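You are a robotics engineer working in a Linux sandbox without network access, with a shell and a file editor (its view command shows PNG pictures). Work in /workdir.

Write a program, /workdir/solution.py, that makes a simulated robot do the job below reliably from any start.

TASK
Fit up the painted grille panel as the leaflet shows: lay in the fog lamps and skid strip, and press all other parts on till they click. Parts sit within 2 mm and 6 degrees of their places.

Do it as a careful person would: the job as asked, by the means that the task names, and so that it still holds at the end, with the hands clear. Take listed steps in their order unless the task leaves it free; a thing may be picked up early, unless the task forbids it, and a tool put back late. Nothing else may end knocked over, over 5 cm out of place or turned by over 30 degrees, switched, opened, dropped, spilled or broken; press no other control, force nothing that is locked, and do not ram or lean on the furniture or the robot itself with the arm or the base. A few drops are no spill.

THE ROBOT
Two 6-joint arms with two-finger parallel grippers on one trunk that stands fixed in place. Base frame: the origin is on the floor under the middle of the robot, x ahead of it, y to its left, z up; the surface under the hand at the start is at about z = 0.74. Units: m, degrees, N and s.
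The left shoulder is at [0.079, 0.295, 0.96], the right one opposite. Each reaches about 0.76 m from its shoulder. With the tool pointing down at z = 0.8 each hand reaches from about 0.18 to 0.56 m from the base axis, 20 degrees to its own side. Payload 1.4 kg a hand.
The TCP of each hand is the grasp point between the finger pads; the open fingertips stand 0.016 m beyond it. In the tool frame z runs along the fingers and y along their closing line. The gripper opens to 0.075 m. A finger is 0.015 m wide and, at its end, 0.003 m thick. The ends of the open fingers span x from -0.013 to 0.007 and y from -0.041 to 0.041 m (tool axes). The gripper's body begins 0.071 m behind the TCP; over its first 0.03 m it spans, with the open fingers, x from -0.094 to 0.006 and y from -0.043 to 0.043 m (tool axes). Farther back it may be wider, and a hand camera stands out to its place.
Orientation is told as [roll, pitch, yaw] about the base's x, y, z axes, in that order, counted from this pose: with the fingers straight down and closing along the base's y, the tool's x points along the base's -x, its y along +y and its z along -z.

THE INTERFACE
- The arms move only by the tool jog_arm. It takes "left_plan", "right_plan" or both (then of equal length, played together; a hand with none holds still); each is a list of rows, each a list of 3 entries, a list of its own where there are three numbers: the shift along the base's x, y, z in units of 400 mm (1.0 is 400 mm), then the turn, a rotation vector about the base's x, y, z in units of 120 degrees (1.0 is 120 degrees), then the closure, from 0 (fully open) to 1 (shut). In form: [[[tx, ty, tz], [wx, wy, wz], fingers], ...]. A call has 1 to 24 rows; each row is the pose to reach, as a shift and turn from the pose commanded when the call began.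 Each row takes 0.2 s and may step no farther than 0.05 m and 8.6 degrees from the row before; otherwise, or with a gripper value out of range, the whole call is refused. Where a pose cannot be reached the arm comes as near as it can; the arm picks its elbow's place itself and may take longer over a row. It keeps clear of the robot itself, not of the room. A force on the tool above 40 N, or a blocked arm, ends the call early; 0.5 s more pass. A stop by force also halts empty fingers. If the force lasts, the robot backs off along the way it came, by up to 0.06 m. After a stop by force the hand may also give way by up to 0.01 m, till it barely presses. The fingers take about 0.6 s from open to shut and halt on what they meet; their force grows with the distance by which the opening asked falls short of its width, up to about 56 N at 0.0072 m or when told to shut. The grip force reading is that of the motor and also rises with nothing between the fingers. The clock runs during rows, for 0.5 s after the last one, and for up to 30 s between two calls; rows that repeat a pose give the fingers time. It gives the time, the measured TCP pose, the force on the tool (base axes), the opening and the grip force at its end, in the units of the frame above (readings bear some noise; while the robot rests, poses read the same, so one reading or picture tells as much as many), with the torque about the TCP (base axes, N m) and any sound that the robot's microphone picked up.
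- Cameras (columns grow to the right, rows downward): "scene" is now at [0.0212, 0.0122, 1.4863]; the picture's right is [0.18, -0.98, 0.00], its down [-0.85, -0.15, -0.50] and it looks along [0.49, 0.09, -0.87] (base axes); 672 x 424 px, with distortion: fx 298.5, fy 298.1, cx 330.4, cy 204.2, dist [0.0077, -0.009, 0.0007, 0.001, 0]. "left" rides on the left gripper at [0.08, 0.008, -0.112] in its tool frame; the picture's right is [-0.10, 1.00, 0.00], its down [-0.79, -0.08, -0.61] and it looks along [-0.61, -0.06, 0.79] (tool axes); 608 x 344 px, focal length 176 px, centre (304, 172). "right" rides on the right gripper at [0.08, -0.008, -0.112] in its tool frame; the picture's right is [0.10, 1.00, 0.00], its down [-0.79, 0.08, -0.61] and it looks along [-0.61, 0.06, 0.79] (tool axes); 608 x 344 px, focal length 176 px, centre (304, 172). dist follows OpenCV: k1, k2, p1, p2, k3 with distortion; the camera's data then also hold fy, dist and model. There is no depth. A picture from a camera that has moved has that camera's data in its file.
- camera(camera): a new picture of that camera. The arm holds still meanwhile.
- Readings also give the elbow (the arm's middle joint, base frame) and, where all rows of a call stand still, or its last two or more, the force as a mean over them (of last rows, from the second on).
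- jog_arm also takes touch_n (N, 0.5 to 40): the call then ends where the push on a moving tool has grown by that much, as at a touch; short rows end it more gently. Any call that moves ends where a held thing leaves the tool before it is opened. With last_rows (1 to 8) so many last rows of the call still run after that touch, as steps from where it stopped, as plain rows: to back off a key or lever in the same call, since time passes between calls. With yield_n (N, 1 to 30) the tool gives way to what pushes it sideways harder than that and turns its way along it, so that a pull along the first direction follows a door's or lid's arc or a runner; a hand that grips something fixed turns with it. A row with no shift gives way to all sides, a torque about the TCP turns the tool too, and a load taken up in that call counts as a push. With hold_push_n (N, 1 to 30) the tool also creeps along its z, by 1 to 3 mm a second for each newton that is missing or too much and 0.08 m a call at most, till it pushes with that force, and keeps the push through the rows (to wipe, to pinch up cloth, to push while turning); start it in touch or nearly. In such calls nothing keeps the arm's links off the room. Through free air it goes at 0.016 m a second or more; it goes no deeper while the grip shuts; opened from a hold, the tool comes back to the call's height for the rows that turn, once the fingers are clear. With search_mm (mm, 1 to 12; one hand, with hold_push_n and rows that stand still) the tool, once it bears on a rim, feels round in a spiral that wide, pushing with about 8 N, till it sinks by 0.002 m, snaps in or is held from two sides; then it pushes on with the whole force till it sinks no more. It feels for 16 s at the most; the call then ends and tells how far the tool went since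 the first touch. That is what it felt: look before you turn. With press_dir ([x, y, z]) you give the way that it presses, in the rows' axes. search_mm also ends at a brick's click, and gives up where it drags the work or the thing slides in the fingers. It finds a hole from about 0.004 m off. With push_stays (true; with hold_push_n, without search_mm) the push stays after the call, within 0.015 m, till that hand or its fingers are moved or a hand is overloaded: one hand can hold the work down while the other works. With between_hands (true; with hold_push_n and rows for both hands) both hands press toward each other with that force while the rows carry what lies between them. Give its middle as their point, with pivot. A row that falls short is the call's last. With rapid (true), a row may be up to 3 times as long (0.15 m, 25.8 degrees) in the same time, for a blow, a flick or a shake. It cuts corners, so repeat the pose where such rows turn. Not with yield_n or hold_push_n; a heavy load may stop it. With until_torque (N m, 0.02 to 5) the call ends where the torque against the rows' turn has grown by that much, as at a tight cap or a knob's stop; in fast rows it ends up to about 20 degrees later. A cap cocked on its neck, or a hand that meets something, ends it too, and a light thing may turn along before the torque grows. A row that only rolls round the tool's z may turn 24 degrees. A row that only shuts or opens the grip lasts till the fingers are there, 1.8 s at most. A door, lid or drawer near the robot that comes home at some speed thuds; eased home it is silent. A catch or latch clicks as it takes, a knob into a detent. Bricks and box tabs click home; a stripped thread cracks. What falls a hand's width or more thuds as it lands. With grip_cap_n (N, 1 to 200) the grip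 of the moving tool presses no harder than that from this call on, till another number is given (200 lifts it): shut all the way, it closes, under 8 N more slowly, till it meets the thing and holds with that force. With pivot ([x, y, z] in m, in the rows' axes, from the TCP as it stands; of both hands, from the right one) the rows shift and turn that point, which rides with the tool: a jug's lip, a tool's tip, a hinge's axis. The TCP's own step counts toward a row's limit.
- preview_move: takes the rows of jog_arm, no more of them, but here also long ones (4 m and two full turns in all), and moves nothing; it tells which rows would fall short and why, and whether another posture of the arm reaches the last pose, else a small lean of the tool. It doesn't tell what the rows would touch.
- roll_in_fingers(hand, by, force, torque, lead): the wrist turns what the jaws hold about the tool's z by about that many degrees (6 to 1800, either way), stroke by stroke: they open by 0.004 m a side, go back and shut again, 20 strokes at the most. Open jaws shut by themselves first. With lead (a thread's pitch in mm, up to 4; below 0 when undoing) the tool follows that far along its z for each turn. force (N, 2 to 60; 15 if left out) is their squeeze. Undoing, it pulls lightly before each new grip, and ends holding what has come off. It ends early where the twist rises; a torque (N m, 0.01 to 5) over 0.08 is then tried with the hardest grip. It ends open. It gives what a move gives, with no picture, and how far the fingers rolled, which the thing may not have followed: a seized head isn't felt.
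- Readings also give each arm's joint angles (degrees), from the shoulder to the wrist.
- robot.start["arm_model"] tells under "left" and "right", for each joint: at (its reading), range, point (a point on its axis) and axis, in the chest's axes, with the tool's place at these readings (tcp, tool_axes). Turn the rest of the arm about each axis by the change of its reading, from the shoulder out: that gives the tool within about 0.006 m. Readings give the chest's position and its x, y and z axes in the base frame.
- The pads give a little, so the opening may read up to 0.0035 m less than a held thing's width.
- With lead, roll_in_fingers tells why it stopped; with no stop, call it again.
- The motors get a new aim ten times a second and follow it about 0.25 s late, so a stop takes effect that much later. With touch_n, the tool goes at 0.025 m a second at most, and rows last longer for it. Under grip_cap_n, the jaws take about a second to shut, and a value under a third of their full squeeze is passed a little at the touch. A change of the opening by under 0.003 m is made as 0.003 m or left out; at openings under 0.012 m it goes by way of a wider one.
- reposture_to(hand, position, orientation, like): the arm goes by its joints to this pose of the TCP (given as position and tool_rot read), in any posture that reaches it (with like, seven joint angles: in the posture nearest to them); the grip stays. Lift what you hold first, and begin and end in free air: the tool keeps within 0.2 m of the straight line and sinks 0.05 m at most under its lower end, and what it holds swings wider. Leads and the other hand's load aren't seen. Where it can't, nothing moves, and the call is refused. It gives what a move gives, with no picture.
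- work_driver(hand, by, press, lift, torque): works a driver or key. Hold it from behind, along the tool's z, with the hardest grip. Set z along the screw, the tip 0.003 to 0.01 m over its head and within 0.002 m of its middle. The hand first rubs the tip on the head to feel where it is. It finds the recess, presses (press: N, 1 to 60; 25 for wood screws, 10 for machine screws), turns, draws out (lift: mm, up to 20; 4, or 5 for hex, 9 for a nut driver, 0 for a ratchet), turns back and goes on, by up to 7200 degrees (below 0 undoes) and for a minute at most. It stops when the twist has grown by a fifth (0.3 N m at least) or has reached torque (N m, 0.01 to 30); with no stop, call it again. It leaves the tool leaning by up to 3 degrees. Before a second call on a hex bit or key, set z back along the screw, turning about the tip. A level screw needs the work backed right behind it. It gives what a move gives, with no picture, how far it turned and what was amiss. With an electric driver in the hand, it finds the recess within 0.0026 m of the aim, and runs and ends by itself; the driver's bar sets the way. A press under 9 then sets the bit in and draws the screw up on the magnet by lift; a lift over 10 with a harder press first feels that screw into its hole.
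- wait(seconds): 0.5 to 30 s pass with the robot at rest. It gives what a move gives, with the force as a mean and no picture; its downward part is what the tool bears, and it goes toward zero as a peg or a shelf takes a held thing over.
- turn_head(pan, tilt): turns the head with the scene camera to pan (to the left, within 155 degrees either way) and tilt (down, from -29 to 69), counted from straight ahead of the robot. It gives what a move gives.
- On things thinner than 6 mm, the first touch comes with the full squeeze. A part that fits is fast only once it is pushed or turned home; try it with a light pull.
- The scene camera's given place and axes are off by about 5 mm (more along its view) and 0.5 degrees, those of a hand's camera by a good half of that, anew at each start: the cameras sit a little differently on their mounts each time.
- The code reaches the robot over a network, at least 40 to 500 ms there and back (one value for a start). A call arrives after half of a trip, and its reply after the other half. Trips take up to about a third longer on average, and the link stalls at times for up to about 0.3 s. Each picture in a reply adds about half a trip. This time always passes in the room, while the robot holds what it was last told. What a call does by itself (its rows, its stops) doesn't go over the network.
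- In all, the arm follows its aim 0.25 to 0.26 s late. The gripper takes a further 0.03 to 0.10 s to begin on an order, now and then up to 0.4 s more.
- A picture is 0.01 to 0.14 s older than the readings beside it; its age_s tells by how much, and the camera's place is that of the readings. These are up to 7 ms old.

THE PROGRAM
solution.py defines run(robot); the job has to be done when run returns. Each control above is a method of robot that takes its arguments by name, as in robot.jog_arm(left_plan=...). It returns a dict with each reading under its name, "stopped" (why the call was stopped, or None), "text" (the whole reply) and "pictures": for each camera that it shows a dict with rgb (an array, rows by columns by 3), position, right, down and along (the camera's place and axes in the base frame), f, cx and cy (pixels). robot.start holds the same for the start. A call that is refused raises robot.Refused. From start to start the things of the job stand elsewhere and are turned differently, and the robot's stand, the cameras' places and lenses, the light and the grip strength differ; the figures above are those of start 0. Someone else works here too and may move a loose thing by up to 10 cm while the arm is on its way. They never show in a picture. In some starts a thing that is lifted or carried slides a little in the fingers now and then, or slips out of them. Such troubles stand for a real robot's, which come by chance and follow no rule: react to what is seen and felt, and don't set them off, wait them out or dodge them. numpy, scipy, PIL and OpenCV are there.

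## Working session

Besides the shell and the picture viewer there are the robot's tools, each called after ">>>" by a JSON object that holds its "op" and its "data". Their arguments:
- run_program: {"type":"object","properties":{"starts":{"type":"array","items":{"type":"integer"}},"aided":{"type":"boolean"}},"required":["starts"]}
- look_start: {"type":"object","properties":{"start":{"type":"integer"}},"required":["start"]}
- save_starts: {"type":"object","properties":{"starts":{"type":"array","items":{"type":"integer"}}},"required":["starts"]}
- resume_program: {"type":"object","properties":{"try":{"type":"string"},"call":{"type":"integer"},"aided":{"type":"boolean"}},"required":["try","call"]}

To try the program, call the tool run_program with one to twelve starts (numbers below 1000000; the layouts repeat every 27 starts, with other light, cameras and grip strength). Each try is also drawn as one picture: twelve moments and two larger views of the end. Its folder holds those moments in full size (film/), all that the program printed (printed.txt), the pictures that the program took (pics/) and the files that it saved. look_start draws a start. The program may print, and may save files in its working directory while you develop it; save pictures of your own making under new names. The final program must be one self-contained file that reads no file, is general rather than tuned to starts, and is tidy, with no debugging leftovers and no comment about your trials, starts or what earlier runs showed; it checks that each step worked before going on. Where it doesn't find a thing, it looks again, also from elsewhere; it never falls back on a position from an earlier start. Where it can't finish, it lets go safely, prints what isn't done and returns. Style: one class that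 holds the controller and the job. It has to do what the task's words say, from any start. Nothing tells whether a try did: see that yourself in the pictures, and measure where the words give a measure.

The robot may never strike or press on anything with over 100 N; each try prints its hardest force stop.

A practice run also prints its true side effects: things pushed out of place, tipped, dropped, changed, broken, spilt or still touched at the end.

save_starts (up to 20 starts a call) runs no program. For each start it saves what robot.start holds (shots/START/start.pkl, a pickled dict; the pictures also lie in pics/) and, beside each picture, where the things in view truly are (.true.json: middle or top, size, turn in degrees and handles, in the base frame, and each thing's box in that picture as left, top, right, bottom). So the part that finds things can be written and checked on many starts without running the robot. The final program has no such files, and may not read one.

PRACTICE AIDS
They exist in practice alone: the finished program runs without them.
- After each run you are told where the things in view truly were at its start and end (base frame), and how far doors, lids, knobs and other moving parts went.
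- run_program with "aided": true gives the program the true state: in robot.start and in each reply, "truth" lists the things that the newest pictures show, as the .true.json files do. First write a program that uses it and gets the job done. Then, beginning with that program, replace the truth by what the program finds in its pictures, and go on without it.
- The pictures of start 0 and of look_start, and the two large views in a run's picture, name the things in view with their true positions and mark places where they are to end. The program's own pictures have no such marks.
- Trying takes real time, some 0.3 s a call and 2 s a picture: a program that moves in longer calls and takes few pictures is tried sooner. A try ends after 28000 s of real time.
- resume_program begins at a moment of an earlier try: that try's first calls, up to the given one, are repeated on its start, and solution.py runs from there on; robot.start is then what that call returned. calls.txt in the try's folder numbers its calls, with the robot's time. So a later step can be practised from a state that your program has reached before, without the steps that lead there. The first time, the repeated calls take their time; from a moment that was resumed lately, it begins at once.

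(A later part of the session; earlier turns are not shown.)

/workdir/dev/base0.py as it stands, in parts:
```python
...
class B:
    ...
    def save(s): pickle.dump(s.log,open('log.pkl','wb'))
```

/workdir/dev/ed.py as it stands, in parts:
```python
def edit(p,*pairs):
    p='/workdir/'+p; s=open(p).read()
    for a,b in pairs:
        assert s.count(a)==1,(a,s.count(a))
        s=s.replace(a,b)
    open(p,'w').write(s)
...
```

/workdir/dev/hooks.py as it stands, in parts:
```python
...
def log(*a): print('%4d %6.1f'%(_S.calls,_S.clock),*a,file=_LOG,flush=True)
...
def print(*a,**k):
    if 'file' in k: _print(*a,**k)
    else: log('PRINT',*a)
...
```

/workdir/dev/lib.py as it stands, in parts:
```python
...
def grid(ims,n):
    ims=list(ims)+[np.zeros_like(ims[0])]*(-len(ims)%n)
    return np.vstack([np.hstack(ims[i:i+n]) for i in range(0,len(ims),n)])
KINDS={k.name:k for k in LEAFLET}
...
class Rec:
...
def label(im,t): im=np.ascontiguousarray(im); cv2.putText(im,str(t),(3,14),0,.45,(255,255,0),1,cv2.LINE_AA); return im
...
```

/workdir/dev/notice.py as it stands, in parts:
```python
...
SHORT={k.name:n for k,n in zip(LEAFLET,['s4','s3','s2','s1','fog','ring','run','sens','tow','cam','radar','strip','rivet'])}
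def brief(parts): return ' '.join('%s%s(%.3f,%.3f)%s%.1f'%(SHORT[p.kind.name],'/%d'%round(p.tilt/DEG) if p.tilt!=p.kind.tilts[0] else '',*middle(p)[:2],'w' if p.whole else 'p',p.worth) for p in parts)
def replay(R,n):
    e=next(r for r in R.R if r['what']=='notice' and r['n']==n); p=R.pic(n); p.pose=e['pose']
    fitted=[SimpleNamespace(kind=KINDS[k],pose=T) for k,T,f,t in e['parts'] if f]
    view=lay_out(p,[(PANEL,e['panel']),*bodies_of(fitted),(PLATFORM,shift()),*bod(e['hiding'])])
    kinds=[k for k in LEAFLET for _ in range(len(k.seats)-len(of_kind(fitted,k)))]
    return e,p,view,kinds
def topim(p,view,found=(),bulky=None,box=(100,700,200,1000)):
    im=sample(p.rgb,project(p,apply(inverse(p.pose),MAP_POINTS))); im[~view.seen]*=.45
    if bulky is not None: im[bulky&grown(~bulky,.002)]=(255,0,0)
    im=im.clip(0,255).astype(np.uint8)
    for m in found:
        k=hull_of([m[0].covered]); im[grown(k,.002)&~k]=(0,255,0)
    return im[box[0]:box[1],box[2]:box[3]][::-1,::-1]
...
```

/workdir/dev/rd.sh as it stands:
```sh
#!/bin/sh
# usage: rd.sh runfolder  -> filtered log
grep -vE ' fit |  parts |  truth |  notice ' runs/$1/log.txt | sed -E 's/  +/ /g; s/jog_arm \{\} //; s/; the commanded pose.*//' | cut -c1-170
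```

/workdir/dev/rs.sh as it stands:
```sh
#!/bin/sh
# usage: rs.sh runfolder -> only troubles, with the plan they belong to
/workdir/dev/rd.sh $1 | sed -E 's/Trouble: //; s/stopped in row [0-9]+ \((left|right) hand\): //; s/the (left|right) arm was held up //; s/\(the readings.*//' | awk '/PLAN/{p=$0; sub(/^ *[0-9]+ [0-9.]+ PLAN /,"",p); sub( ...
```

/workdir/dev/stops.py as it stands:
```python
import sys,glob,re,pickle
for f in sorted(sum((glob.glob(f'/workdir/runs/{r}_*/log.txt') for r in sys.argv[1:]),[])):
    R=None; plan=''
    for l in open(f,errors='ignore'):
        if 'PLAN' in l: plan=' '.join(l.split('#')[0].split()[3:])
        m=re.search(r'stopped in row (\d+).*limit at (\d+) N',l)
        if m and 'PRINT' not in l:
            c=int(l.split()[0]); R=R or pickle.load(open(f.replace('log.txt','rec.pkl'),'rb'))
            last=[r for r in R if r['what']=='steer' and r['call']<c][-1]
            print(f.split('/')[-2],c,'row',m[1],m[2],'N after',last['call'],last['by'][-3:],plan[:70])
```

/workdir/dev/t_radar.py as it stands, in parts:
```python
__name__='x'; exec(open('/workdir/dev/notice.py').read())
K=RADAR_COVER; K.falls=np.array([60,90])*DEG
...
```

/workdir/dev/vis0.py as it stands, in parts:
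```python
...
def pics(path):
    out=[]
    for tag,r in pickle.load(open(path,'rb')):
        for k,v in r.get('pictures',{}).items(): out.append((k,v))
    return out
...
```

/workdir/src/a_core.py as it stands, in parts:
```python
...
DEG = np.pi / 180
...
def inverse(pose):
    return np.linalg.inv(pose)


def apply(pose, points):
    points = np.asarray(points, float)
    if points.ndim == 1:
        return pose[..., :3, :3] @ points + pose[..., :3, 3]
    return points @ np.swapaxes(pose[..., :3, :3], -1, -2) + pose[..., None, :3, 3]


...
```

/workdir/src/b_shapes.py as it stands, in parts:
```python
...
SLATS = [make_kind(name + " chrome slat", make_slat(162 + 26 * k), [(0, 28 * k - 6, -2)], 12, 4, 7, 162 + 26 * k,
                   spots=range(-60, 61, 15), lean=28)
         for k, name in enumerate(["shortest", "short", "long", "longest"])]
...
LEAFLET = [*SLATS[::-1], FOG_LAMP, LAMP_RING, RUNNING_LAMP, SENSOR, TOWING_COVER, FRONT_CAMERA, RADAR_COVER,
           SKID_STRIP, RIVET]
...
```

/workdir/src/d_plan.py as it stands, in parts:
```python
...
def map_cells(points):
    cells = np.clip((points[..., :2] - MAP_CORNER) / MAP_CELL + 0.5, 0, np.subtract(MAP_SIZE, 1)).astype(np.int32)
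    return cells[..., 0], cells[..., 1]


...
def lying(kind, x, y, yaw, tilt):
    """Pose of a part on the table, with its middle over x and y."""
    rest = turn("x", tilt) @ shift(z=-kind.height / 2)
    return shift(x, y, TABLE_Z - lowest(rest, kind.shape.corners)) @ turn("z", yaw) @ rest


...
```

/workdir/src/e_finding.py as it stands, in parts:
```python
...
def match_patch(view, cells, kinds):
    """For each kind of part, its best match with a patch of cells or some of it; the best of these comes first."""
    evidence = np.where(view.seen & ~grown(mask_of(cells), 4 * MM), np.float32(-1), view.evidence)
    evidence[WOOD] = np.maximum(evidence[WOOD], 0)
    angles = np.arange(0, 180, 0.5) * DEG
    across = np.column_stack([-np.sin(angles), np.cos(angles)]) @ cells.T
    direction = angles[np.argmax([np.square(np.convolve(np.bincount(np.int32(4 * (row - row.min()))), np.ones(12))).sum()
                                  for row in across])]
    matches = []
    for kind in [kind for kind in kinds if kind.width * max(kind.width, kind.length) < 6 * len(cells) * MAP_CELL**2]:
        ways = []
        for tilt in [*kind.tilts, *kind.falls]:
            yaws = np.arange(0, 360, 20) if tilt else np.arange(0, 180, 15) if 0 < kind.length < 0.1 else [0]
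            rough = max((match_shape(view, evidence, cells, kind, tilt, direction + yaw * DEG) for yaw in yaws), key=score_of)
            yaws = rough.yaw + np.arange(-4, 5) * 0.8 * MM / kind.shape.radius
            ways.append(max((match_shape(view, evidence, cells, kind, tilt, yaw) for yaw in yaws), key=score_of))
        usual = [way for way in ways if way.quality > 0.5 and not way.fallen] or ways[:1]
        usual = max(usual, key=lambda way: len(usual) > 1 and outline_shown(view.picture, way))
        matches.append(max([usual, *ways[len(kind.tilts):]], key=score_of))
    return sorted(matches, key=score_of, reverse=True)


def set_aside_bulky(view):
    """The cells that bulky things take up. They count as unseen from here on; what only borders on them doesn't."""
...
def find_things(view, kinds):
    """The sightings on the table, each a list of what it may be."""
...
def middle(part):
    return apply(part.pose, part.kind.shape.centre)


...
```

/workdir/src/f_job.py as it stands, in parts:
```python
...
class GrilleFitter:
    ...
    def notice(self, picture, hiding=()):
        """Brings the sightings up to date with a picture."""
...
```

```bash
cd /workdir && for r in runs/035_*; do echo "== $r"; dev/rs.sh ${r#runs/}; grep -h STRIPHOME $r/log.txt $r/*/log.txt 2>/dev/null; done; python3 dev/stops.py 035 | cut -c1-220
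```

```text
== runs/035_start1080
 64 172.2 the fingers don't get round the shortest chrome slat. <sight #20> s1 left cost 318 at [364.5 66. ] [ 0 0 -84] -> [ 0 0 14] w12 STOP [314.6 400.5] #17
 885 1787.0 END fitted 20 clicks 17 fails 2 real 1532 cpu 87
 706 1424.1 STRIPHOME True [-0.8  0.6 -0.6  0.  -0.  -0.1] true-ref [ 3.2  8.3 -0. ] yaw 96 tilt 0
== runs/035_start1083
1072 2219.1 END fitted 20 clicks 17 fails 0 real 1852 cpu 124
 860 1772.4 STRIPHOME True [ 0.4  0.5 -0.2 -0.  -0.  -0.1] true-ref [ 0.2  1.  -0. ] yaw 95 tilt 0
== runs/035_start1085
 68 205.2 LOOKROUND longest chrome slat
 200 587.5 no short chrome slat is in sight. <SURVEY #52> s3 right cost 37 at [309. 4.5] [ 0 -36 92] -> [-10 -36 96] w12 seat #39
1034 2565.4 the push rivet isn't where it was seen. <sight #255> rivet right cost 30 at [ 381.7 -433.5] [ 0 -35 -93] -> [ 0 40 151] w16 seat #254 
1152 2839.9 END fitted 20 clicks 17 fails 10 real 2335 cpu 156
 946 2346.2 STRIPHOME True [-0.3  0.4  0.3 -0.  -0.  -0. ] true-ref [-6.3 -4.  -0. ] yaw 91 tilt 0
== runs/035_start1089
 292 698.3 (the force on the tool passed its limit at 56 N  <inserted s2> s2 right cost 39 at [ 375. -121.5] [ 0 -36 90] -> [-10 -36 95] w12 seat #52
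 304 721.4 the short chrome slat isn't home. <press s2> 
1187 2583.5 END fitted 20 clicks 17 fails 3 real 2157 cpu 141
 979 2137.1 STRIPHOME True [ 0.4 -0.6  0.3 -0.  -0.   0.1] true-ref [-3.3 -0.8 -0. ] yaw 89 tilt 0
== runs/035_start1091
 716 1481.0 the skid strip isn't home. <sight #170> strip right cost 18 at [ 534. -315.] [ 0 -36 2] -> [ 0 -36 89] w24 seat #160
 728 1506.8 LOOKROUND skid strip
 757 1607.5 no skid strip is in sight. <LOOKROUND skid> 
 763 1620.3 LOOKROUND skid strip
 794 1734.5 no skid strip is in sight. <LOOKROUND skid> 
 800 1751.2 LOOKROUND skid strip
 830 1855.8 no skid strip is in sight. <LOOKROUND skid> 
 835 1867.2 LOOKROUND skid strip
 864 1964.2 no skid strip is in sight. <LOOKROUND skid> 
 870 1977.1 LOOKROUND skid strip
 900 2077.0 no skid strip is in sight. <LOOKROUND skid> 
 906 2089.7 LOOKROUND skid strip
 937 2199.9 no skid strip is in sight. <LOOKROUND skid> 
 939 2204.7 Not done: skid strip, push rivet, push rivet, push rivet, push rivet <LOOKROUND skid> 
 942 2214.8 END fitted 15 clicks 13 fails 7 real 1704 cpu 158
 716 1481.0 STRIPHOME False [-0.5 -2.9  0.8 -0.   0.  -0.4] true-ref [-6.6 -6.6  2. ] yaw 89 tilt 8
== runs/035_start1092
 45 142.7 LOOKROUND shortest chrome slat
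 973 2377.7 END fitted 20 clicks 17 fails 0 real 1963 cpu 121
 776 1888.4 STRIPHOME True [-0.7  0.2 -0.5  0.  -0.  -0.1] true-ref [-4.  -5.4 -0. ] yaw 95 tilt 0
== runs/035_start1096
 143 318.0 the short chrome slat isn't where it was seen. <sight #39> s2 right cost 1 at [ 496.5 -511.5] [ 0 -12 37] -> [ 0 -12 85] w12 seat #38
 852 1707.8 (the held thing left the tool <picked #209> rivet right cost 14 at [ 320.3 -437.5] [ 0 -39 -74] -> [ 0 36 130] w16 seat #206 
 952 1905.8 END fitted 20 clicks 17 fails 3 real 1676 cpu 96
 740 1484.7 STRIPHOME True [ 1.  -1.1  1.5 -0.   0.  -0.2] true-ref [-3.8 -0.5 -0. ] yaw 85 tilt 0
== runs/035_start1099
 880 1920.9 END fitted 20 clicks 17 fails 1 real 1651 cpu 95
 703 1541.0 STRIPHOME True [-0.6 -1.1  0.2  0.   0.   0. ] true-ref [-6.2  2.8 -0. ] yaw 91 tilt 0
== runs/035_start1102
 679 1431.8 the running lamp doesn't go in. <at #162> run right cost 34 at [396. 106.5] [ 0 -28 99] -> [ 0 -28 1] w72 seat #130
 980 2035.4 (the held thing left the tool <sight #227> strip right cost 32 at [ 663. -553.5] [ 0 -40 -8] -> [ 0 -40 91] w24 seat #225
1146 2322.3 the skid strip doesn't go in. <at #291> strip right cost 59 at [ 660. -552.] [ 0 -40 -9] -> [ 0 -40 91] w24 seat #230
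1524 3046.2 END fitted 20 clicks 17 fails 3 real 2685 cpu 154
1291 2568.8 STRIPHOME True [-0.8 -0.4 -1.2  0.   0.   0.1] true-ref [ 5.5 -2.8 -0. ] yaw 92 tilt 0
== runs/035_start1104
 111 276.6 LOOKROUND longest chrome slat
 161 402.1 LOOKROUND long chrome slat
 173 451.7 LOOKROUND long chrome slat
 178 472.8 LOOKROUND long chrome slat
 194 530.9 no long chrome slat is in sight. <LOOKROUND long> s4 left cost 7 at [261. 249.] [ 0 20 88] -> [ 0 20 96] w12 seat #29
 200 548.0 LOOKROUND long chrome slat
 205 567.9 LOOKROUND long chrome slat
 244 711.6 LOOKROUND long chrome slat
 251 741.5 no long chrome slat is in sight. <LOOKROUND long> 
 264 782.0 LOOKROUND long chrome slat
 277 832.7 LOOKROUND long chrome slat
 318 937.7 the long chrome slat isn't where it was seen. <sight #86> s3 left cost 46 at [381. 54.] [ 0 8 -92] -> [ 0 8 96] w12 seat #85
 976 2187.5 the skid strip isn't home. <sight #237> strip right cost 13 at [ 483. -328.5] [ 0 -32 -86] -> [ 0 -32 96] w24 seat #227
1268 2767.8 END fitted 20 clicks 17 fails 25 real 2263 cpu 265
 976 2187.5 STRIPHOME False [ 2.2 -1.6  1.9 -0.  -0.  -0.5] true-ref [ 2.6  4.9 -0. ] yaw 97 tilt 0
1062 2344.6 STRIPHOME True [ 0.1 -0.3  1.4 -0.  -0.   0.2] true-ref [ 2.6  3.9 -0. ] yaw -83 tilt 0
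== runs/035_start1105
 331 722.5 the lamp ring isn't where it was seen. <sight #86> ring right cost 0 at [285. 162.] [ 0 4 -45] -> [ 0 4 27] w57 seat #85
 844 1748.1 the fingers don't get round the push rivet. <sight #208> rivet right cost 29 at [ 216.5 -444.2] [ 0 35 -79] -> [ 0 -40 27] w16 seat #205 
 865 1785.9 the fingers don't get round the push rivet. <sight #212> rivet right cost 69 at [ 214.2 -442.9] [ 0 35 -76] -> [ 0 -40 27] w16 seat #209 
 929 1917.5 END fitted 20 clicks 17 fails 3 real 1646 cpu 88
 717 1493.7 STRIPHOME True [-0.  -0.8  0.3  0.  -0.  -0.3] true-ref [-1.4 -0.3 -0. ] yaw -93 tilt 0
== runs/035_start1106
 960 2129.8 END fitted 20 clicks 17 fails 0 real 1752 cpu 107
 800 1791.3 STRIPHOME True [ 0.1 -0.3  0.4  0.   0.  -0.3] true-ref [-0.1 -1.7 -0. ] yaw 87 tilt 0
035_start1089 292 row 5 56 N after 290 ['g', 'touch_down', 'go'] s2 right cost 39 at [ 375. -121.5] [ 0 -36 90] -> [-10 -36 95] w12 sea
```

```bash
cd /workdir && cat dev/ln.sh; dev/ln.sh 035_start1091 680 730 | cut -c1-200; echo; dev/ln.sh 035_start1104 945 990 | cut -c1-200
```

```text
#!/bin/sh
# usage: ln.sh run from to (call numbers)
/workdir/dev/rd.sh $1 | awk -v a=$2 -v b=$3 '$1>=a && $1<=b' | sed -E 's/^ *([0-9]+) [0-9.]+ /\1 /; s/\[ /[/g; s/ \]/]/g; s/true-ref/T/'
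680 press radar left L0/-0 [11, 18, 4] ok
686 PLAN strip right cost 18 at [534. -315.] [0 -36 2] -> [0 -36 89] w24 seat #160 T [-4. -1. -0.] yaw 2 tilt 0
690 sight #161 [8.1 1.1 16.3 0.3 -0.2 0.] T [-5.2 -4.2 -0.] yaw 2 tilt 0
692 felt -0.3 True
693 sight #162 [-3.1 0.8 -3.8 0.3 -0.4 0.1] T [-4.8 -4.1 -0.] yaw 2 tilt 0
698 picked #163 gap 23.0 grip [-2.1 0. -0.1 0. -0.5 -0.1] T [-5.2 -3.7 -0.4] yaw 2 tilt 0
701 #164 at [-3. 0.1 15.4 0.3 0.6 -0.1] Fz -1 T [-3.6 -9.6 16.] yaw 89 tilt 1
703 #165 at [-3.7 0.6 4.2 0.3 0.8 -0.1] Fz 0 T [-4.6 -9.6 5.] yaw 89 tilt 1
707 #166 at [-0.6 -0.7 0.2 -0.1 0.3 0.1] Fz 4 T [-3.6 -7.6 2.] yaw 89 tilt 1
709 #167 at [1.8 -0.6 -0.8 2.1 1.5 -0.3] Fz 4 T [-3.6 -5.6 -0.] yaw 89 tilt 1
711 #168 at [-0.2 2.8 9.2 -2. -3.2 1.4] Fz 0 T [-6.6 -6.6 10.] yaw 91 tilt 4
713 #169 at [0.4 1.8 7.1 -2.2 -3.3 1.2] Fz 2 T [-5.6 -6.6 8.] yaw 90 tilt 4
713 inserted strip
716 sight #170 [21.2 4.2 30.2 -108.6 -4. -141.5] T [-3.7 -7.1 1.1] yaw 89 tilt 8
716 STRIPHOME False [-0.5 -2.9 0.8 -0. 0. -0.4] T [-6.6 -6.6 2.] yaw 89 tilt 8
716 PRINT Trouble: the skid strip isn't home.
722 TAKEBACK gap 0.0
728 SURVEY #172 {'strip': -1} extra 1 block 1
728 LOOKROUND skid strip

947 PLAN strip right cost 13 at [483. -328.5] [0 -32 -86] -> [0 -32 96] w24 seat #227 T [3. 6.5 -0.] yaw -86 tilt 0
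950 sight #228 [9. -1.5 11.7 -0.1 -0.2 0.3] T [6.1 4.2 -0.] yaw -86 tilt 0
952 felt 0.9 True
953 sight #229 [-1.6 -1.2 -5.1 -0.3 -0.1 -0.2] T [6.6 3.4 -0.] yaw -86 tilt 0
958 picked #230 gap 23.0 grip [-1. 0.1 0.8 -0. -0.2 -0.1] T [6.4 3.8 -0.4] yaw -86 tilt 0
961 #231 at [-3. 0.2 16.2 0.2 0.4 -0.3] Fz 0 T [2.6 0.9 17.] yaw 96 tilt 0
963 #232 at [-3.1 0.7 3.3 0.5 0.6 -0.2] Fz -1 T [1.6 0.9 4.] yaw 96 tilt 1
967 #233 at [2.1 -0.5 0.9 -0. -0.2 0.2] Fz 6 T [2.6 5.9 2.] yaw 97 tilt 1
969 #234 at [0.1 0.5 2.3 -1. -3.1 1.] Fz -1 T [1.6 3.9 3.] yaw 97 tilt 1
971 #235 at [0.8 -0.1 -0.6 1.7 2.5 -0.5] Fz 2 T [2.6 4.9 -0.] yaw 97 tilt 1
973 #236 at [0.4 0.2 -0.3 1.8 2.6 -0.4] Fz 0 T [2.6 4.9 -0.] yaw 97 tilt 1
973 inserted strip
976 sight #237 [20.5 1.4 33.5 1.4 -3.2 -0.9] T [4. 7.3 -2.] yaw 97 tilt 0
976 STRIPHOME False [2.2 -1.6 1.9 -0. -0. -0.5] T [2.6 4.9 -0.] yaw 97 tilt 0
976 PRINT Trouble: the skid strip isn't home.
989 TAKEBACK gap 23.0
```

```bash
cd /workdir && cat dev/pics.py | head -30; grep -h "#237 fit\|#170 fit" runs/035_start1104/log.txt runs/035_start1091/log.txt; for r in runs/035_*; do grep -B4 STRIPHOME $r/log.txt | grep " fit " | awk '{printf "%s %s %s %s %s | ", $3,$5,$(NF-4),$(NF-2),$NF}'; echo; done; Z=1.3 C=2 python3 dev/pics.py 035_start1104:237 035_start1091:170; cat dev/stripdips.py
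```

```text
import sys,cv2,numpy as np,os
# usage: pics.py run:n[,n] ...
ims=[]; C=int(os.environ.get('C',2)); Z=float(os.environ.get('Z',1))
for a in sys.argv[1:]:
    r,ns=a.split(':')
    for n in map(int,ns.split(',')):
        im=cv2.imread('/workdir/runs/%s/i%03d.jpg'%(r,n))
        if os.environ.get('B'): x0,y0,x1,y1=map(int,os.environ['B'].split(',')); im=im[y0:y1,x0:x1]
        im=cv2.resize(im,None,fx=Z,fy=Z,interpolation=cv2.INTER_CUBIC if Z>1 else cv2.INTER_AREA); cv2.putText(im,'%s #%d'%(r[9:],n),(3,14),0,.5,(0,255,255),1,cv2.LINE_AA); ims.append(im)
h,w=max(i.shape[0] for i in ims),max(i.shape[1] for i in ims)
ims=[cv2.copyMakeBorder(i,0,h-i.shape[0],0,w-i.shape[1],0) for i in ims]; ims+=[0*ims[0]]*(-len(ims)%C)
os.system('rm -f /workdir/v/a.png'); cv2.imwrite('/workdir/v/a.png',np.vstack([np.hstack(ims[i:i+C]) for i in range(0,len(ims),C)]))
 680 1629.2       #170 fit panel share 0.68 len 113 surprise 3.4
 976 2187.5       #237 fit panel share 0.60 len 134 surprise 3.5
 976 2187.5       #237 fit skid strip share 0.88 len 103 surprise 2.2
 716 1481.0       #170 fit panel share 0.68 len 126 surprise 2.8
 716 1481.0       #170 fit skid strip share 0.52 len 56 surprise 1.7
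 937 2199.9       #237 fit panel share 0.86 len 10 surprise 0.7
 937 2199.9       #237 fit panel share 0.86 len 10 surprise 0.8
#173 panel 0.60 126 2.0 | #173 skid 0.99 132 1.1 | 
#195 panel 0.68 128 3.2 | #195 skid 0.98 126 0.9 | 
#235 panel 0.62 118 2.1 | #235 skid 0.95 134 0.9 | 
#218 panel 0.63 138 1.4 | #218 skid 0.84 102 0.8 | 
#170 panel 0.68 126 2.8 | #170 skid 0.52 56 1.7 | 
#189 panel 0.62 110 1.1 | #189 skid 1.00 142 0.8 | 
#183 panel 0.69 126 1.1 | #183 skid 1.00 139 1.4 | 
#176 panel 0.70 127 2.1 | #176 skid 1.00 144 0.9 | 
#343 panel 0.65 112 3.2 | #343 skid 0.70 72 1.1 | 
#237 panel 0.60 134 3.5 | #237 skid 0.88 103 2.2 | #259 panel 0.57 181 2.4 | #259 skid 0.99 141 1.0 | 
#177 panel 0.66 119 1.8 | #177 skid 1.00 143 1.0 | 
#182 panel 0.68 137 2.6 | #182 skid 1.00 138 1.0 | 
import glob,re,sys
import numpy as np
for f in sorted(glob.glob('runs/0[23]*/**/log.txt',recursive=True)):
    if int(f.split('/')[1][:3])<21: continue
    L=open(f).read().split('\n'); on=False; out=[]
    for l in L:
        if 'PLAN ' in l: on='PLAN strip' in l and 'seat' in l
        if on:
            m=re.search(r'#\d+ at \[([^\]]*)\].*true-ref \[([^\]]*)\]',l)
            if m:
                a=np.array(m[1].split(),float); t=np.array(m[2].split(),float)
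                if a[2]<12: out.append('(%.1f %.1f %.1f y%.1f|%.0f)'%(a[0],a[1],a[2],a[5],t[2]))
            if 'inserted' in l: out.append('OK')
    if len(out)>6 or any(abs(float(o.split()[1]))>3 for o in out[1:] if o!='OK'): print(f.split('/')[1],' '.join(out))
```

View /workdir/v/a.png

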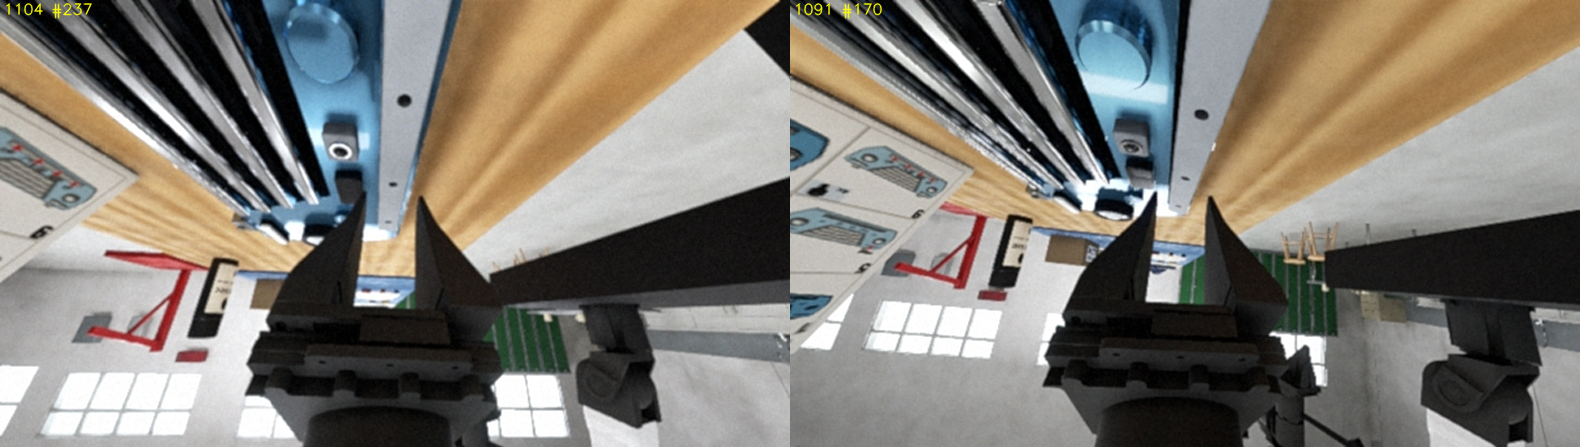

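```bash
cd /workdir && dev/ln.sh 035_start1104 0 320 | grep -E "notice|SURVEY|parts|PLAN|PRINT|LOOKR" | python3 -c "
import sys,re
for l in sys.stdin:
    l=re.sub(r' (fog|ring|run|sens|tow|cam|radar|rivet)(/\d+)?\([^)]*\)[wp]-?[\d.]+','',l.rstrip())
    print(l[:170])
" | head -70; grep -m1 truth runs/035_start1104/log.txt | grep -o " s[1-4]([^)]*)"
```

```text
6 SURVEY #1 {'s4': -1, 's1': -1, 'tow': -1} extra 0 block 1
44 PLAN sens left cost 128 at [628.5 43.5] [-5 -34 -2] -> [-5 -34 -107] w21 STOP [345.7 152.6] #16 T [4.5 5.5 -0.5] yaw -141 tilt 0
64 PLAN sens left cost 109 at [618. 103.5] [-1 -28 7] -> [-1 -28 -114] w21 STOP [350.6 149.8] #19 T [2. 4.5 -0.5] yaw -144 tilt 0
88 PLAN rivet right cost 116 at [560.3 -134.7] [4 0 -66] -> [4 0 -2] w17 STOP [470.2 -129.5] #23
111 SURVEY #27 {'s3': -1} extra 4 block 1
111 LOOKROUND longest chrome slat
116 PLAN s4 left cost 7 at [261. 249.] [0 20 88] -> [0 20 96] w12 seat #29 T [2. 5. 0.] yaw -91 tilt 0
158 SURVEY #39 {} extra 2 block 1
161 LOOKROUND long chrome slat
173 LOOKROUND long chrome slat
178 LOOKROUND long chrome slat
194 PRINT Trouble: no long chrome slat is in sight.
200 SURVEY #51 {'s3': -1} extra 2 block 1
200 LOOKROUND long chrome slat
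205 LOOKROUND long chrome slat
244 LOOKROUND long chrome slat
251 PRINT Trouble: no long chrome slat is in sight.
264 SURVEY #72 {'s3': -1} extra 1 block 1
264 LOOKROUND long chrome slat
277 LOOKROUND long chrome slat
287 PLAN s3 left cost 42 at [369. 231.] [0 -20 -75] -> [0 -20 -104] w12 STOP [297.6 190.3] #79
314 PLAN s3 left cost 46 at [381. 54.] [0 8 -92] -> [0 8 96] w12 seat #85 T [3. 3. 0.] yaw -92 tilt 0
318 PRINT Trouble: the long chrome slat isn't where it was seen.
 s4(0.263,0.254,0.747)
 s3(0.384,0.057,0.747)
 s2(0.324,0.001,0.747)
 s1(0.363,0.262,0.747)
```

```bash
cd /workdir && cat > dev/sl.sh <<'E'
#!/bin/sh
# usage: sl.sh run from to -> slat sightings only
awk -v a=$2 -v b=$3 '$1>=a && $1<=b' /workdir/runs/$1/log.txt | grep -E "notice|PLAN|PRINT|LOOKR|truth" | python3 -c "
import sys,re
for l in sys.stdin:
    l=re.sub(r' (fog|ring|run|sens|tow|cam|radar|rivet|strip|None)(/\d+)?\([^)]*\)[wpt]-?[\d.]+','',l.rstrip())
    l=re.sub(r'^ *(\d+) +[\d.]+ +',r'\1 ',l).replace(' | extra',' |').replace('notice ','')
    if not re.match(r'\d+ #\d+ *\| *$',l): print(l[:150])
"
E
chmod +x dev/sl.sh; dev/sl.sh 035_start1104 0 345; Z=1.2 C=2 python3 dev/pics.py 035_start1104:1,39,40,51
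```

```text
6 #1 s2(0.32,-0.00)w1.1 s3(0.26,0.25)w0.6 |
6 truth s4(0.263,0.254,0.747)t0 s3(0.384,0.057,0.747)t0 s2(0.324,0.001,0.747)t0 s1(0.363,0.262,0.747)t0
44 PLAN sens left cost 128 at [628.5  43.5] [ -5 -34  -2] -> [  -5  -34 -107] w21 STOP [345.7 152.6] #16 true-ref [ 4.5  5.5 -0.5] yaw -141 tilt 0
64 #19 s1(0.38,0.01)p0.5 |
64 PLAN sens left cost 109 at [618.  103.5] [ -1 -28   7] -> [  -1  -28 -114] w21 STOP [350.6 149.8] #19 true-ref [ 2.   4.5 -0.5] yaw -144 tilt 0
88 #23 s1(0.38,0.06)p0.3 |
88 PLAN rivet right cost 116 at [ 560.3 -134.7] [  4   0 -66] -> [ 4  0 -2] w17 STOP [ 470.2 -129.5] #23
111 #27 s2(0.32,-0.00)w1.1 s4(0.26,0.25)w0.7 |
111 truth s4(0.263,0.254,0.747)t0 s3(0.384,0.057,0.747)t0 s2(0.324,0.001,0.747)t0 s1(0.363,0.262,0.747)t0
111 LOOKROUND longest chrome slat
114 #28 s3(0.38,0.03)p0.5 s1(0.35,0.28)p0.5 s4(0.26,0.25)w1.1 |
116 #29 s1(0.36,0.26)p0.8 s2(0.32,-0.00)w1.2 s4(0.26,0.25)w1.0 |
116 PLAN s4 left cost 7 at [261. 249.] [ 0 20 88] -> [ 0 20 96] w12 seat #29 true-ref [2. 5. 0.] yaw -91 tilt 0
154 #38 s2(0.32,-0.00)w1.3 |
158 #39 s1(0.38,0.03)p0.1 |
158 truth s4(0.577,0.146,0.779)t0 s3(0.384,0.057,0.747)t0 s2(0.324,0.001,0.747)t0 s1(0.363,0.262,0.747)t0
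161 #40 s1(0.36,0.26)p0.2 s2(0.32,-0.00)w0.9 | s3(0.38,0.14)p-0.0
161 LOOKROUND long chrome slat
163 #41 s3(0.38,0.03)p0.7 s1(0.36,0.28)p0.7 |
168 #42 s3(0.38,0.15)p0.0 s2(0.32,-0.00)w1.3 |
173 #43 | s3(0.38,0.15)p-0.0
173 LOOKROUND long chrome slat
175 #44 s3(0.81,0.32)p0.1 |
178 LOOKROUND long chrome slat
187 #48 s3(0.38,0.02)p0.5 |
192 #49 s3(0.38,0.05)p0.6 |
194 #50 s2(0.32,-0.00)w1.3 | s3(0.38,0.15)p-0.0
194 PRINT Trouble: no long chrome slat is in sight.
200 truth s4(0.577,0.146,0.779)t0 s3(0.384,0.057,0.747)t0 s2(0.324,0.001,0.747)t0 s1(0.363,0.262,0.747)t0
200 LOOKROUND long chrome slat
203 #52 s1(0.38,0.02)p0.3 s3(0.36,0.25)p0.6 |
205 #53  | s3(0.38,0.16)p-0.1
205 LOOKROUND long chrome slat
207 #54 s2(0.32,-0.00)w1.2 |
234 #62 s3(0.37,0.24)p0.7 |
236 #63 s3(0.38,0.20)p0.1 |
238 #64 s3(0.38,0.19)p0.1 |
240 #65 s3(0.38,0.15)p0.0 s1(0.36,0.26)p0.2 |
242 #66 s1(0.38,0.05)p0.2 s3(0.37,0.23)p0.7 s2(0.32,-0.00)w1.0 |
244 LOOKROUND long chrome slat
246 #68 s1(0.36,0.26)p0.7 s3(0.38,0.02)p0.6 |
251 #69 s1(0.38,0.05)p0.3 s3(0.36,0.28)p0.5 s2(0.32,-0.00)w1.4 |
251 PRINT Trouble: no long chrome slat is in sight.
258 #70 s3(0.37,0.23)p0.7 |
264 truth s4(0.577,0.146,0.779)t0 s3(0.384,0.057,0.747)t0 s2(0.324,0.001,0.747)t0 s1(0.363,0.262,0.747)t0
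264 LOOKROUND long chrome slat
267 #73 s3(0.38,0.02)p0.5 s1(0.36,0.26)p0.6 |
272 #74 s1(0.38,0.05)p0.1 s3(0.35,0.28)p0.6 |
277 LOOKROUND long chrome slat
285 #78 s3(0.37,0.23)p0.7 |
287 #79 s3(0.37,0.23)p0.7 |
287 PLAN s3 left cost 42 at [369. 231.] [  0 -20 -75] -> [   0  -20 -104] w12 STOP [297.6 190.3] #79
308 #83 s3(0.38,0.04)p0.8 s1(0.30,0.22)w1.2 |
311 #84 s3(0.38,0.05)p0.7 s2(0.32,-0.00)w1.3 |
314 #85 s3(0.38,0.05)p0.6 |
314 PLAN s3 left cost 46 at [381.  54.] [  0   8 -92] -> [ 0  8 96] w12 seat #85 true-ref [3. 3. 0.] yaw -92 tilt 0
318 PRINT Trouble: the long chrome slat isn't where it was seen.
325 #87 s3(0.38,0.05)p0.8 |
325 PLAN s3 right cost 57 at [381.  54.] [  0 -32  87] -> [-19 -31 106] w12 seat #87 true-ref [3. 3. 0.] yaw -92 tilt 0
```

View /workdir/v/a.png

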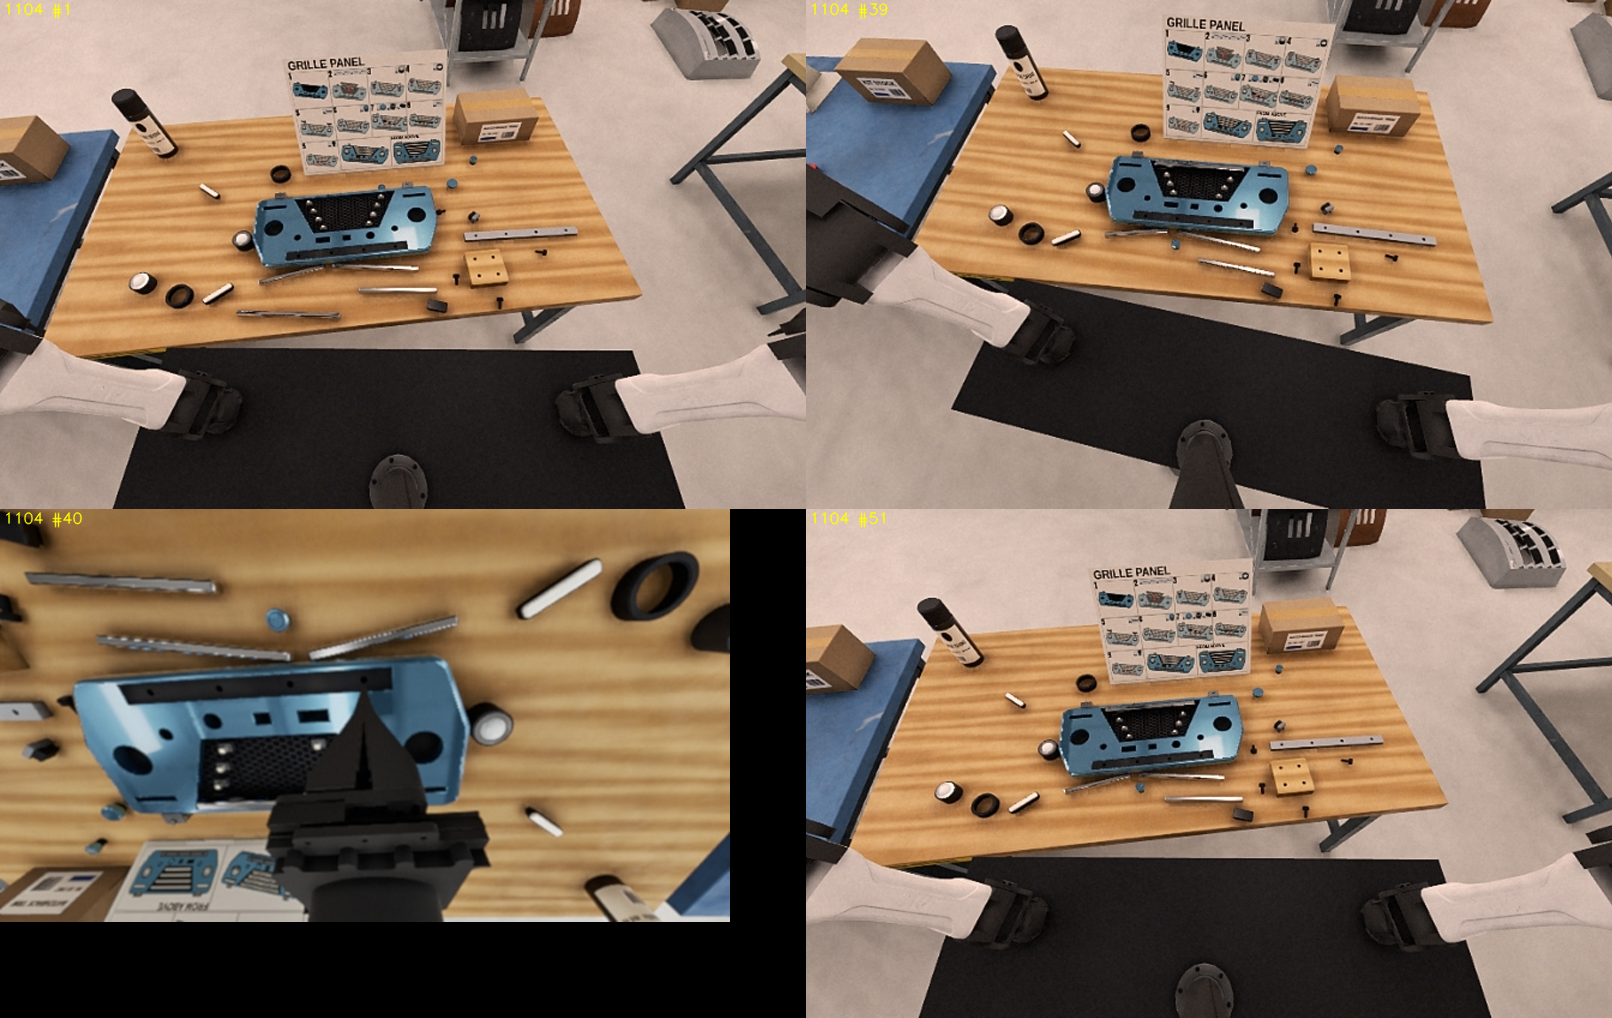

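```bash
cd /workdir && export OMP_NUM_THREADS=1 && cat > /tmp/t.py <<'E'
__name__='x'; exec(open('/workdir/dev/notice.py').read())
ims=[]
for a in sys.argv[1:]:
    r,ns=a.split(':'); R=Rec(r)
    for n in map(int,ns.split(',')):
        e,p,view,kinds=replay(R,n); bulky=set_aside_bulky(view); found=find_things(view,[k for k in LEAFLET if any(k is x for x in kinds)])
        print(r,n,'bulky',bulky[150:330,450:900].sum(),brief([m[0] for m in found if m[0].kind in SLATS]))
        box=(170,320,480,880)
        im=topim(p,view,found,bulky,box); pr=np.uint8(np.dstack([view.present*255,view.present*255,~view.seen*200]))[box[0]:box[1],box[2]:box[3]][::-1,::-1]
        ims.append(label(np.hstack([im,pr]),'#%d'%n))
save('a',cv2.resize(grid(ims,1),None,fx=1.6,fy=1.6))
E
python3 /tmp/t.py 035_start1104:1,39,40,42,50
```

```text
035_start1104 1 bulky 0 s2(0.320,-0.003)w1.1 s3(0.260,0.251)w0.6
035_start1104 39 bulky 0 s1(0.381,0.026)p0.1 s1(0.366,0.246)p0.3 s2(0.321,-0.005)w1.1
035_start1104 40 bulky 0 s3(0.381,0.145)p-0.0 s1(0.364,0.256)p0.2 s2(0.321,-0.002)w0.9
035_start1104 42 bulky 0 s3(0.381,0.155)p0.0 s2(0.321,-0.003)w1.3
035_start1104 50 bulky 0 s3(0.381,0.150)p-0.0 s1(0.364,0.255)p0.2 s2(0.323,-0.001)w1.3
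```

View /workdir/v/a.png

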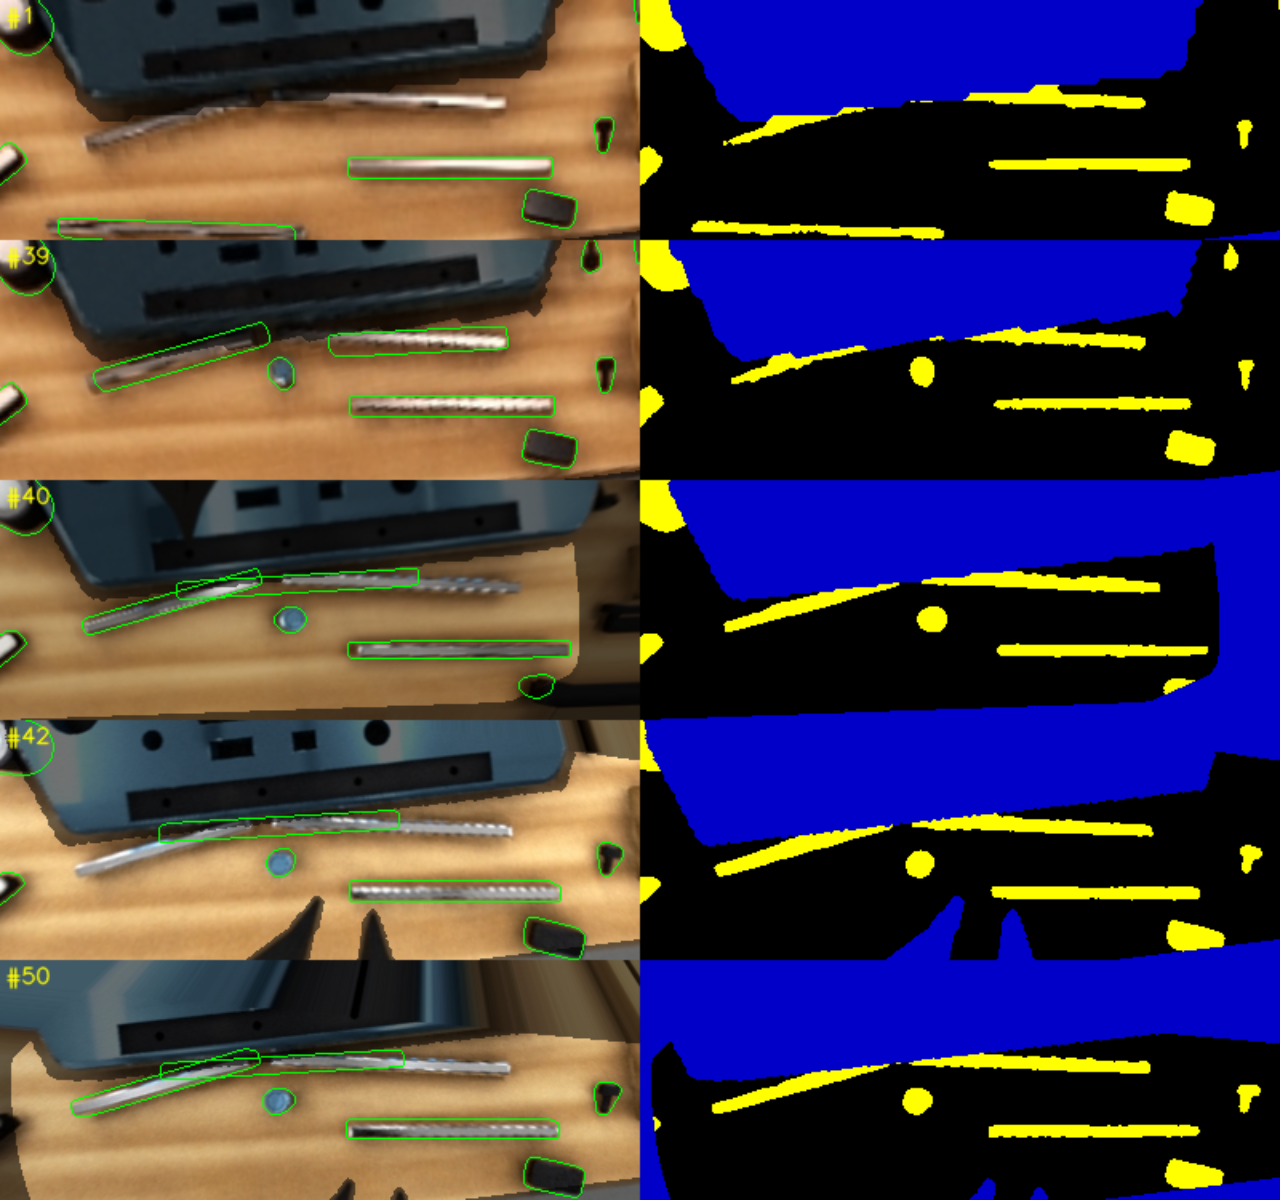

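```bash
cd /workdir && export OMP_NUM_THREADS=1 && cat > dev/slatreg.py <<'E'
__name__='x'; exec(open('/workdir/dev/notice.py').read())
tot=dict(good=0,lenwrong=0,off=0,miss=0,false=0); t0=time.time()
for r in sys.argv[1:]:
    r=r.replace('runs/',''); R=Rec(r); out=[]
    for n in [e['n'] for e in R.R if e['what']=='notice' and sum(f for k,T,f,t in e['parts'])<4][:14]:
        e,p,view,kinds=replay(R,n); set_aside_bulky(view); found=[m for m in find_things(view,[k for k in LEAFLET if any(k is x for x in kinds)]) if m[0].kind.length>.1]
        T=[t for t in R.pics[n]['truth'] if t['name'] in KINDS and KINDS[t['name']].length>.1 and t['centre'][2]<.76]; used=[]
        for t in T:
            k=KINDS[t['name']]; P=lying(k,*t['centre'][:2],t['yaw']*DEG,0.); vis=view.seen[map_cells(apply(P,k.shape.points))].mean()
            c=[(m,apply(inverse(P),middle(m[0])),(m[0].yaw/DEG-t['yaw']+90)%180-90) for m in found]
            c=[x for x in c if abs(x[1][1])<.014 and abs(x[1][0])<.12]; used+=[x[0] for x in c]
            if vis<.6: continue
            w='miss' if not c else 'off' if abs(c[0][2])>2.6 or abs(c[0][1][0])>.045 else 'lenwrong' if c[0][0][0].kind is not k else 'good'
            tot[w]+=1
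            if w!='good': out.append('%d:%s-%s'%(n,SHORT[k.name],w))
        for m in found:
            if not any(m is u for u in used) and m[0].worth>0: tot['false']+=1; out.append('%d:F%s'%(n,brief(m[:1])))
    print(r[4:],' '.join(out),flush=True)
print(tot,'%.0fs'%(time.time()-t0))
E
(timeout 560 python3 dev/slatreg.py runs/035_* > /tmp/s_old.txt 2>&1 &); sleep 5; python3 - <<'E'
exec(open('/workdir/dev/ed.py').read())
edit('src/e_finding.py',("""            yaws = np.arange(0, 360, 20) if tilt else np.arange(0, 180, 15) if 0 < kind.length < 0.1 else [0]
""","""            yaws = range(0, 360, 20) if tilt else range(-15, 16, 3) if kind.length > 0.1 else range(0, 180, 15) if kind.length else [0]
"""))
E
timeout 560 python3 dev/slatreg.py runs/035_* > /tmp/s_new.txt 2>&1; cut -c1-260 /tmp/s_old.txt /tmp/s_new.txt
```

```text
start1080 14:Fs3(0.704,0.093)p0.3 16:Fs3(0.749,0.033)p0.1 17:s2-lenwrong 25:s3-lenwrong
start1083 15:s2-lenwrong 16:s4-lenwrong 16:Fstrip(0.845,0.163)p0.1 19:s4-off
start1085 1:s2-miss 1:s1-miss 14:Fs1(0.737,0.003)p0.9 14:Fs1(0.426,0.121)p0.4 15:Fs1(0.737,0.003)p0.9 20:s2-off 20:s1-off 21:s2-miss 21:s1-miss 22:Fstrip(0.793,0.189)p0.7 48:s1-off 49:s2-miss 51:s2-miss 51:s1-miss
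start1089 14:s4-lenwrong 14:s1-lenwrong 14:Fstrip(0.802,0.171)p0.3 15:s3-lenwrong 15:s2-lenwrong 15:Fstrip(0.749,-0.095)p0.7 16:s3-lenwrong 16:Fstrip(0.749,-0.093)p0.8
start1091 20:Fs4(0.800,0.094)p0.1 20:Fs1(0.796,-0.031)p0.1 24:s3-lenwrong
start1092 17:s4-lenwrong 26:s2-lenwrong 65:Fstrip(0.689,0.225)p0.7
start1096 15:Fstrip(0.667,-0.216)p0.7 15:Fs1(0.666,0.018)p0.6 38:Fs1(0.746,-0.518)p0.0 40:Fs2(0.660,-0.274)p0.3 40:Fs1(0.681,-0.291)p0.0
start1099 14:Fs1(0.668,0.175)p0.6 15:s3-lenwrong 16:s3-lenwrong 25:Fs1(0.345,-0.504)p1.1
start1102 14:Fstrip(0.903,-0.016)p0.6 15:s2-lenwrong 15:Fs1(0.750,-0.066)p1.0 18:Fstrip(0.736,-0.126)p0.4 35:s3-lenwrong
start1104 1:s4-lenwrong 1:s3-miss 1:s1-miss 14:Fstrip(0.720,0.150)p0.1 14:Fs1(0.713,0.219)w0.2 19:Fstrip(0.717,0.126)p0.8 27:s3-miss 27:s1-miss 28:s3-lenwrong 28:s2-lenwrong 29:s3-off 38:s3-off 39:s3-off 40:s3-off 41:s3-lenwrong 41:s2-lenwrong
start1105 15:Fs3(0.722,-0.271)p0.0 16:Fs1(0.717,-0.035)p0.6 20:s3-lenwrong
start1106 1:s4-lenwrong 14:s4-lenwrong 16:s4-lenwrong 20:Fs1(0.744,-0.147)p0.7 24:s2-lenwrong 33:s2-lenwrong
{'good': 182, 'lenwrong': 27, 'off': 8, 'miss': 11, 'false': 29} 344s
start1080 14:Fstrip(0.711,0.159)p0.4 17:s2-lenwrong 25:s3-lenwrong
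start1083 15:s2-lenwrong 16:s4-lenwrong 16:Fstrip(0.789,0.036)p0.1 19:s4-off
start1085 14:Fstrip(0.766,0.074)p0.6 15:Fstrip(0.765,0.074)p0.6 22:Fstrip(0.796,0.188)p0.7 51:s2-lenwrong
start1089 14:s4-lenwrong 14:s1-lenwrong 14:Fstrip(0.801,0.166)p0.4 15:s3-lenwrong 15:s2-lenwrong 15:Fstrip(0.750,-0.093)p0.8 16:s3-lenwrong 16:Fstrip(0.749,-0.093)p0.8
start1091 20:Fstrip(0.782,0.112)p0.4 24:s3-lenwrong 37:Fs1(0.465,-0.287)p0.4
start1092 17:s4-lenwrong 26:s2-lenwrong 65:Fstrip(0.689,0.225)p0.7
start1096 15:Fstrip(0.669,-0.213)p0.7 15:Fs1(0.666,0.018)p0.6 38:Fs1(0.750,-0.516)p0.0 40:Fstrip(0.666,-0.211)p0.3
start1099 14:Fstrip(0.681,0.087)p0.6 15:s3-lenwrong 16:s3-lenwrong 25:Fs1(0.347,-0.503)p1.0
start1102 14:Fstrip(0.903,-0.019)p0.6 15:s2-lenwrong 15:Fstrip(0.755,-0.140)p0.7 18:Fstrip(0.739,-0.128)p0.4 35:s3-lenwrong
start1104 1:s4-lenwrong 1:s3-lenwrong 14:Fstrip(0.723,0.135)p0.2 14:Fstrip(0.766,0.138)p0.2 14:Fs1(0.701,0.208)w0.3 19:Fstrip(0.717,0.126)p0.8 27:s3-lenwrong 28:s3-lenwrong 28:s2-lenwrong 39:s3-lenwrong 41:s3-lenwrong 41:s2-lenwrong
start1105 15:Fstrip(0.725,-0.216)p0.5 15:Fs1(0.758,-0.294)p0.2 16:Fs1(0.717,-0.036)p0.6 20:s3-lenwrong
start1106 1:s4-lenwrong 14:s4-lenwrong 16:s4-lenwrong 20:Fs1(0.746,-0.147)p0.8 24:s2-lenwrong 33:s2-lenwrong
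{'good': 196, 'lenwrong': 31, 'off': 1, 'miss': 0, 'false': 28} 422s
```

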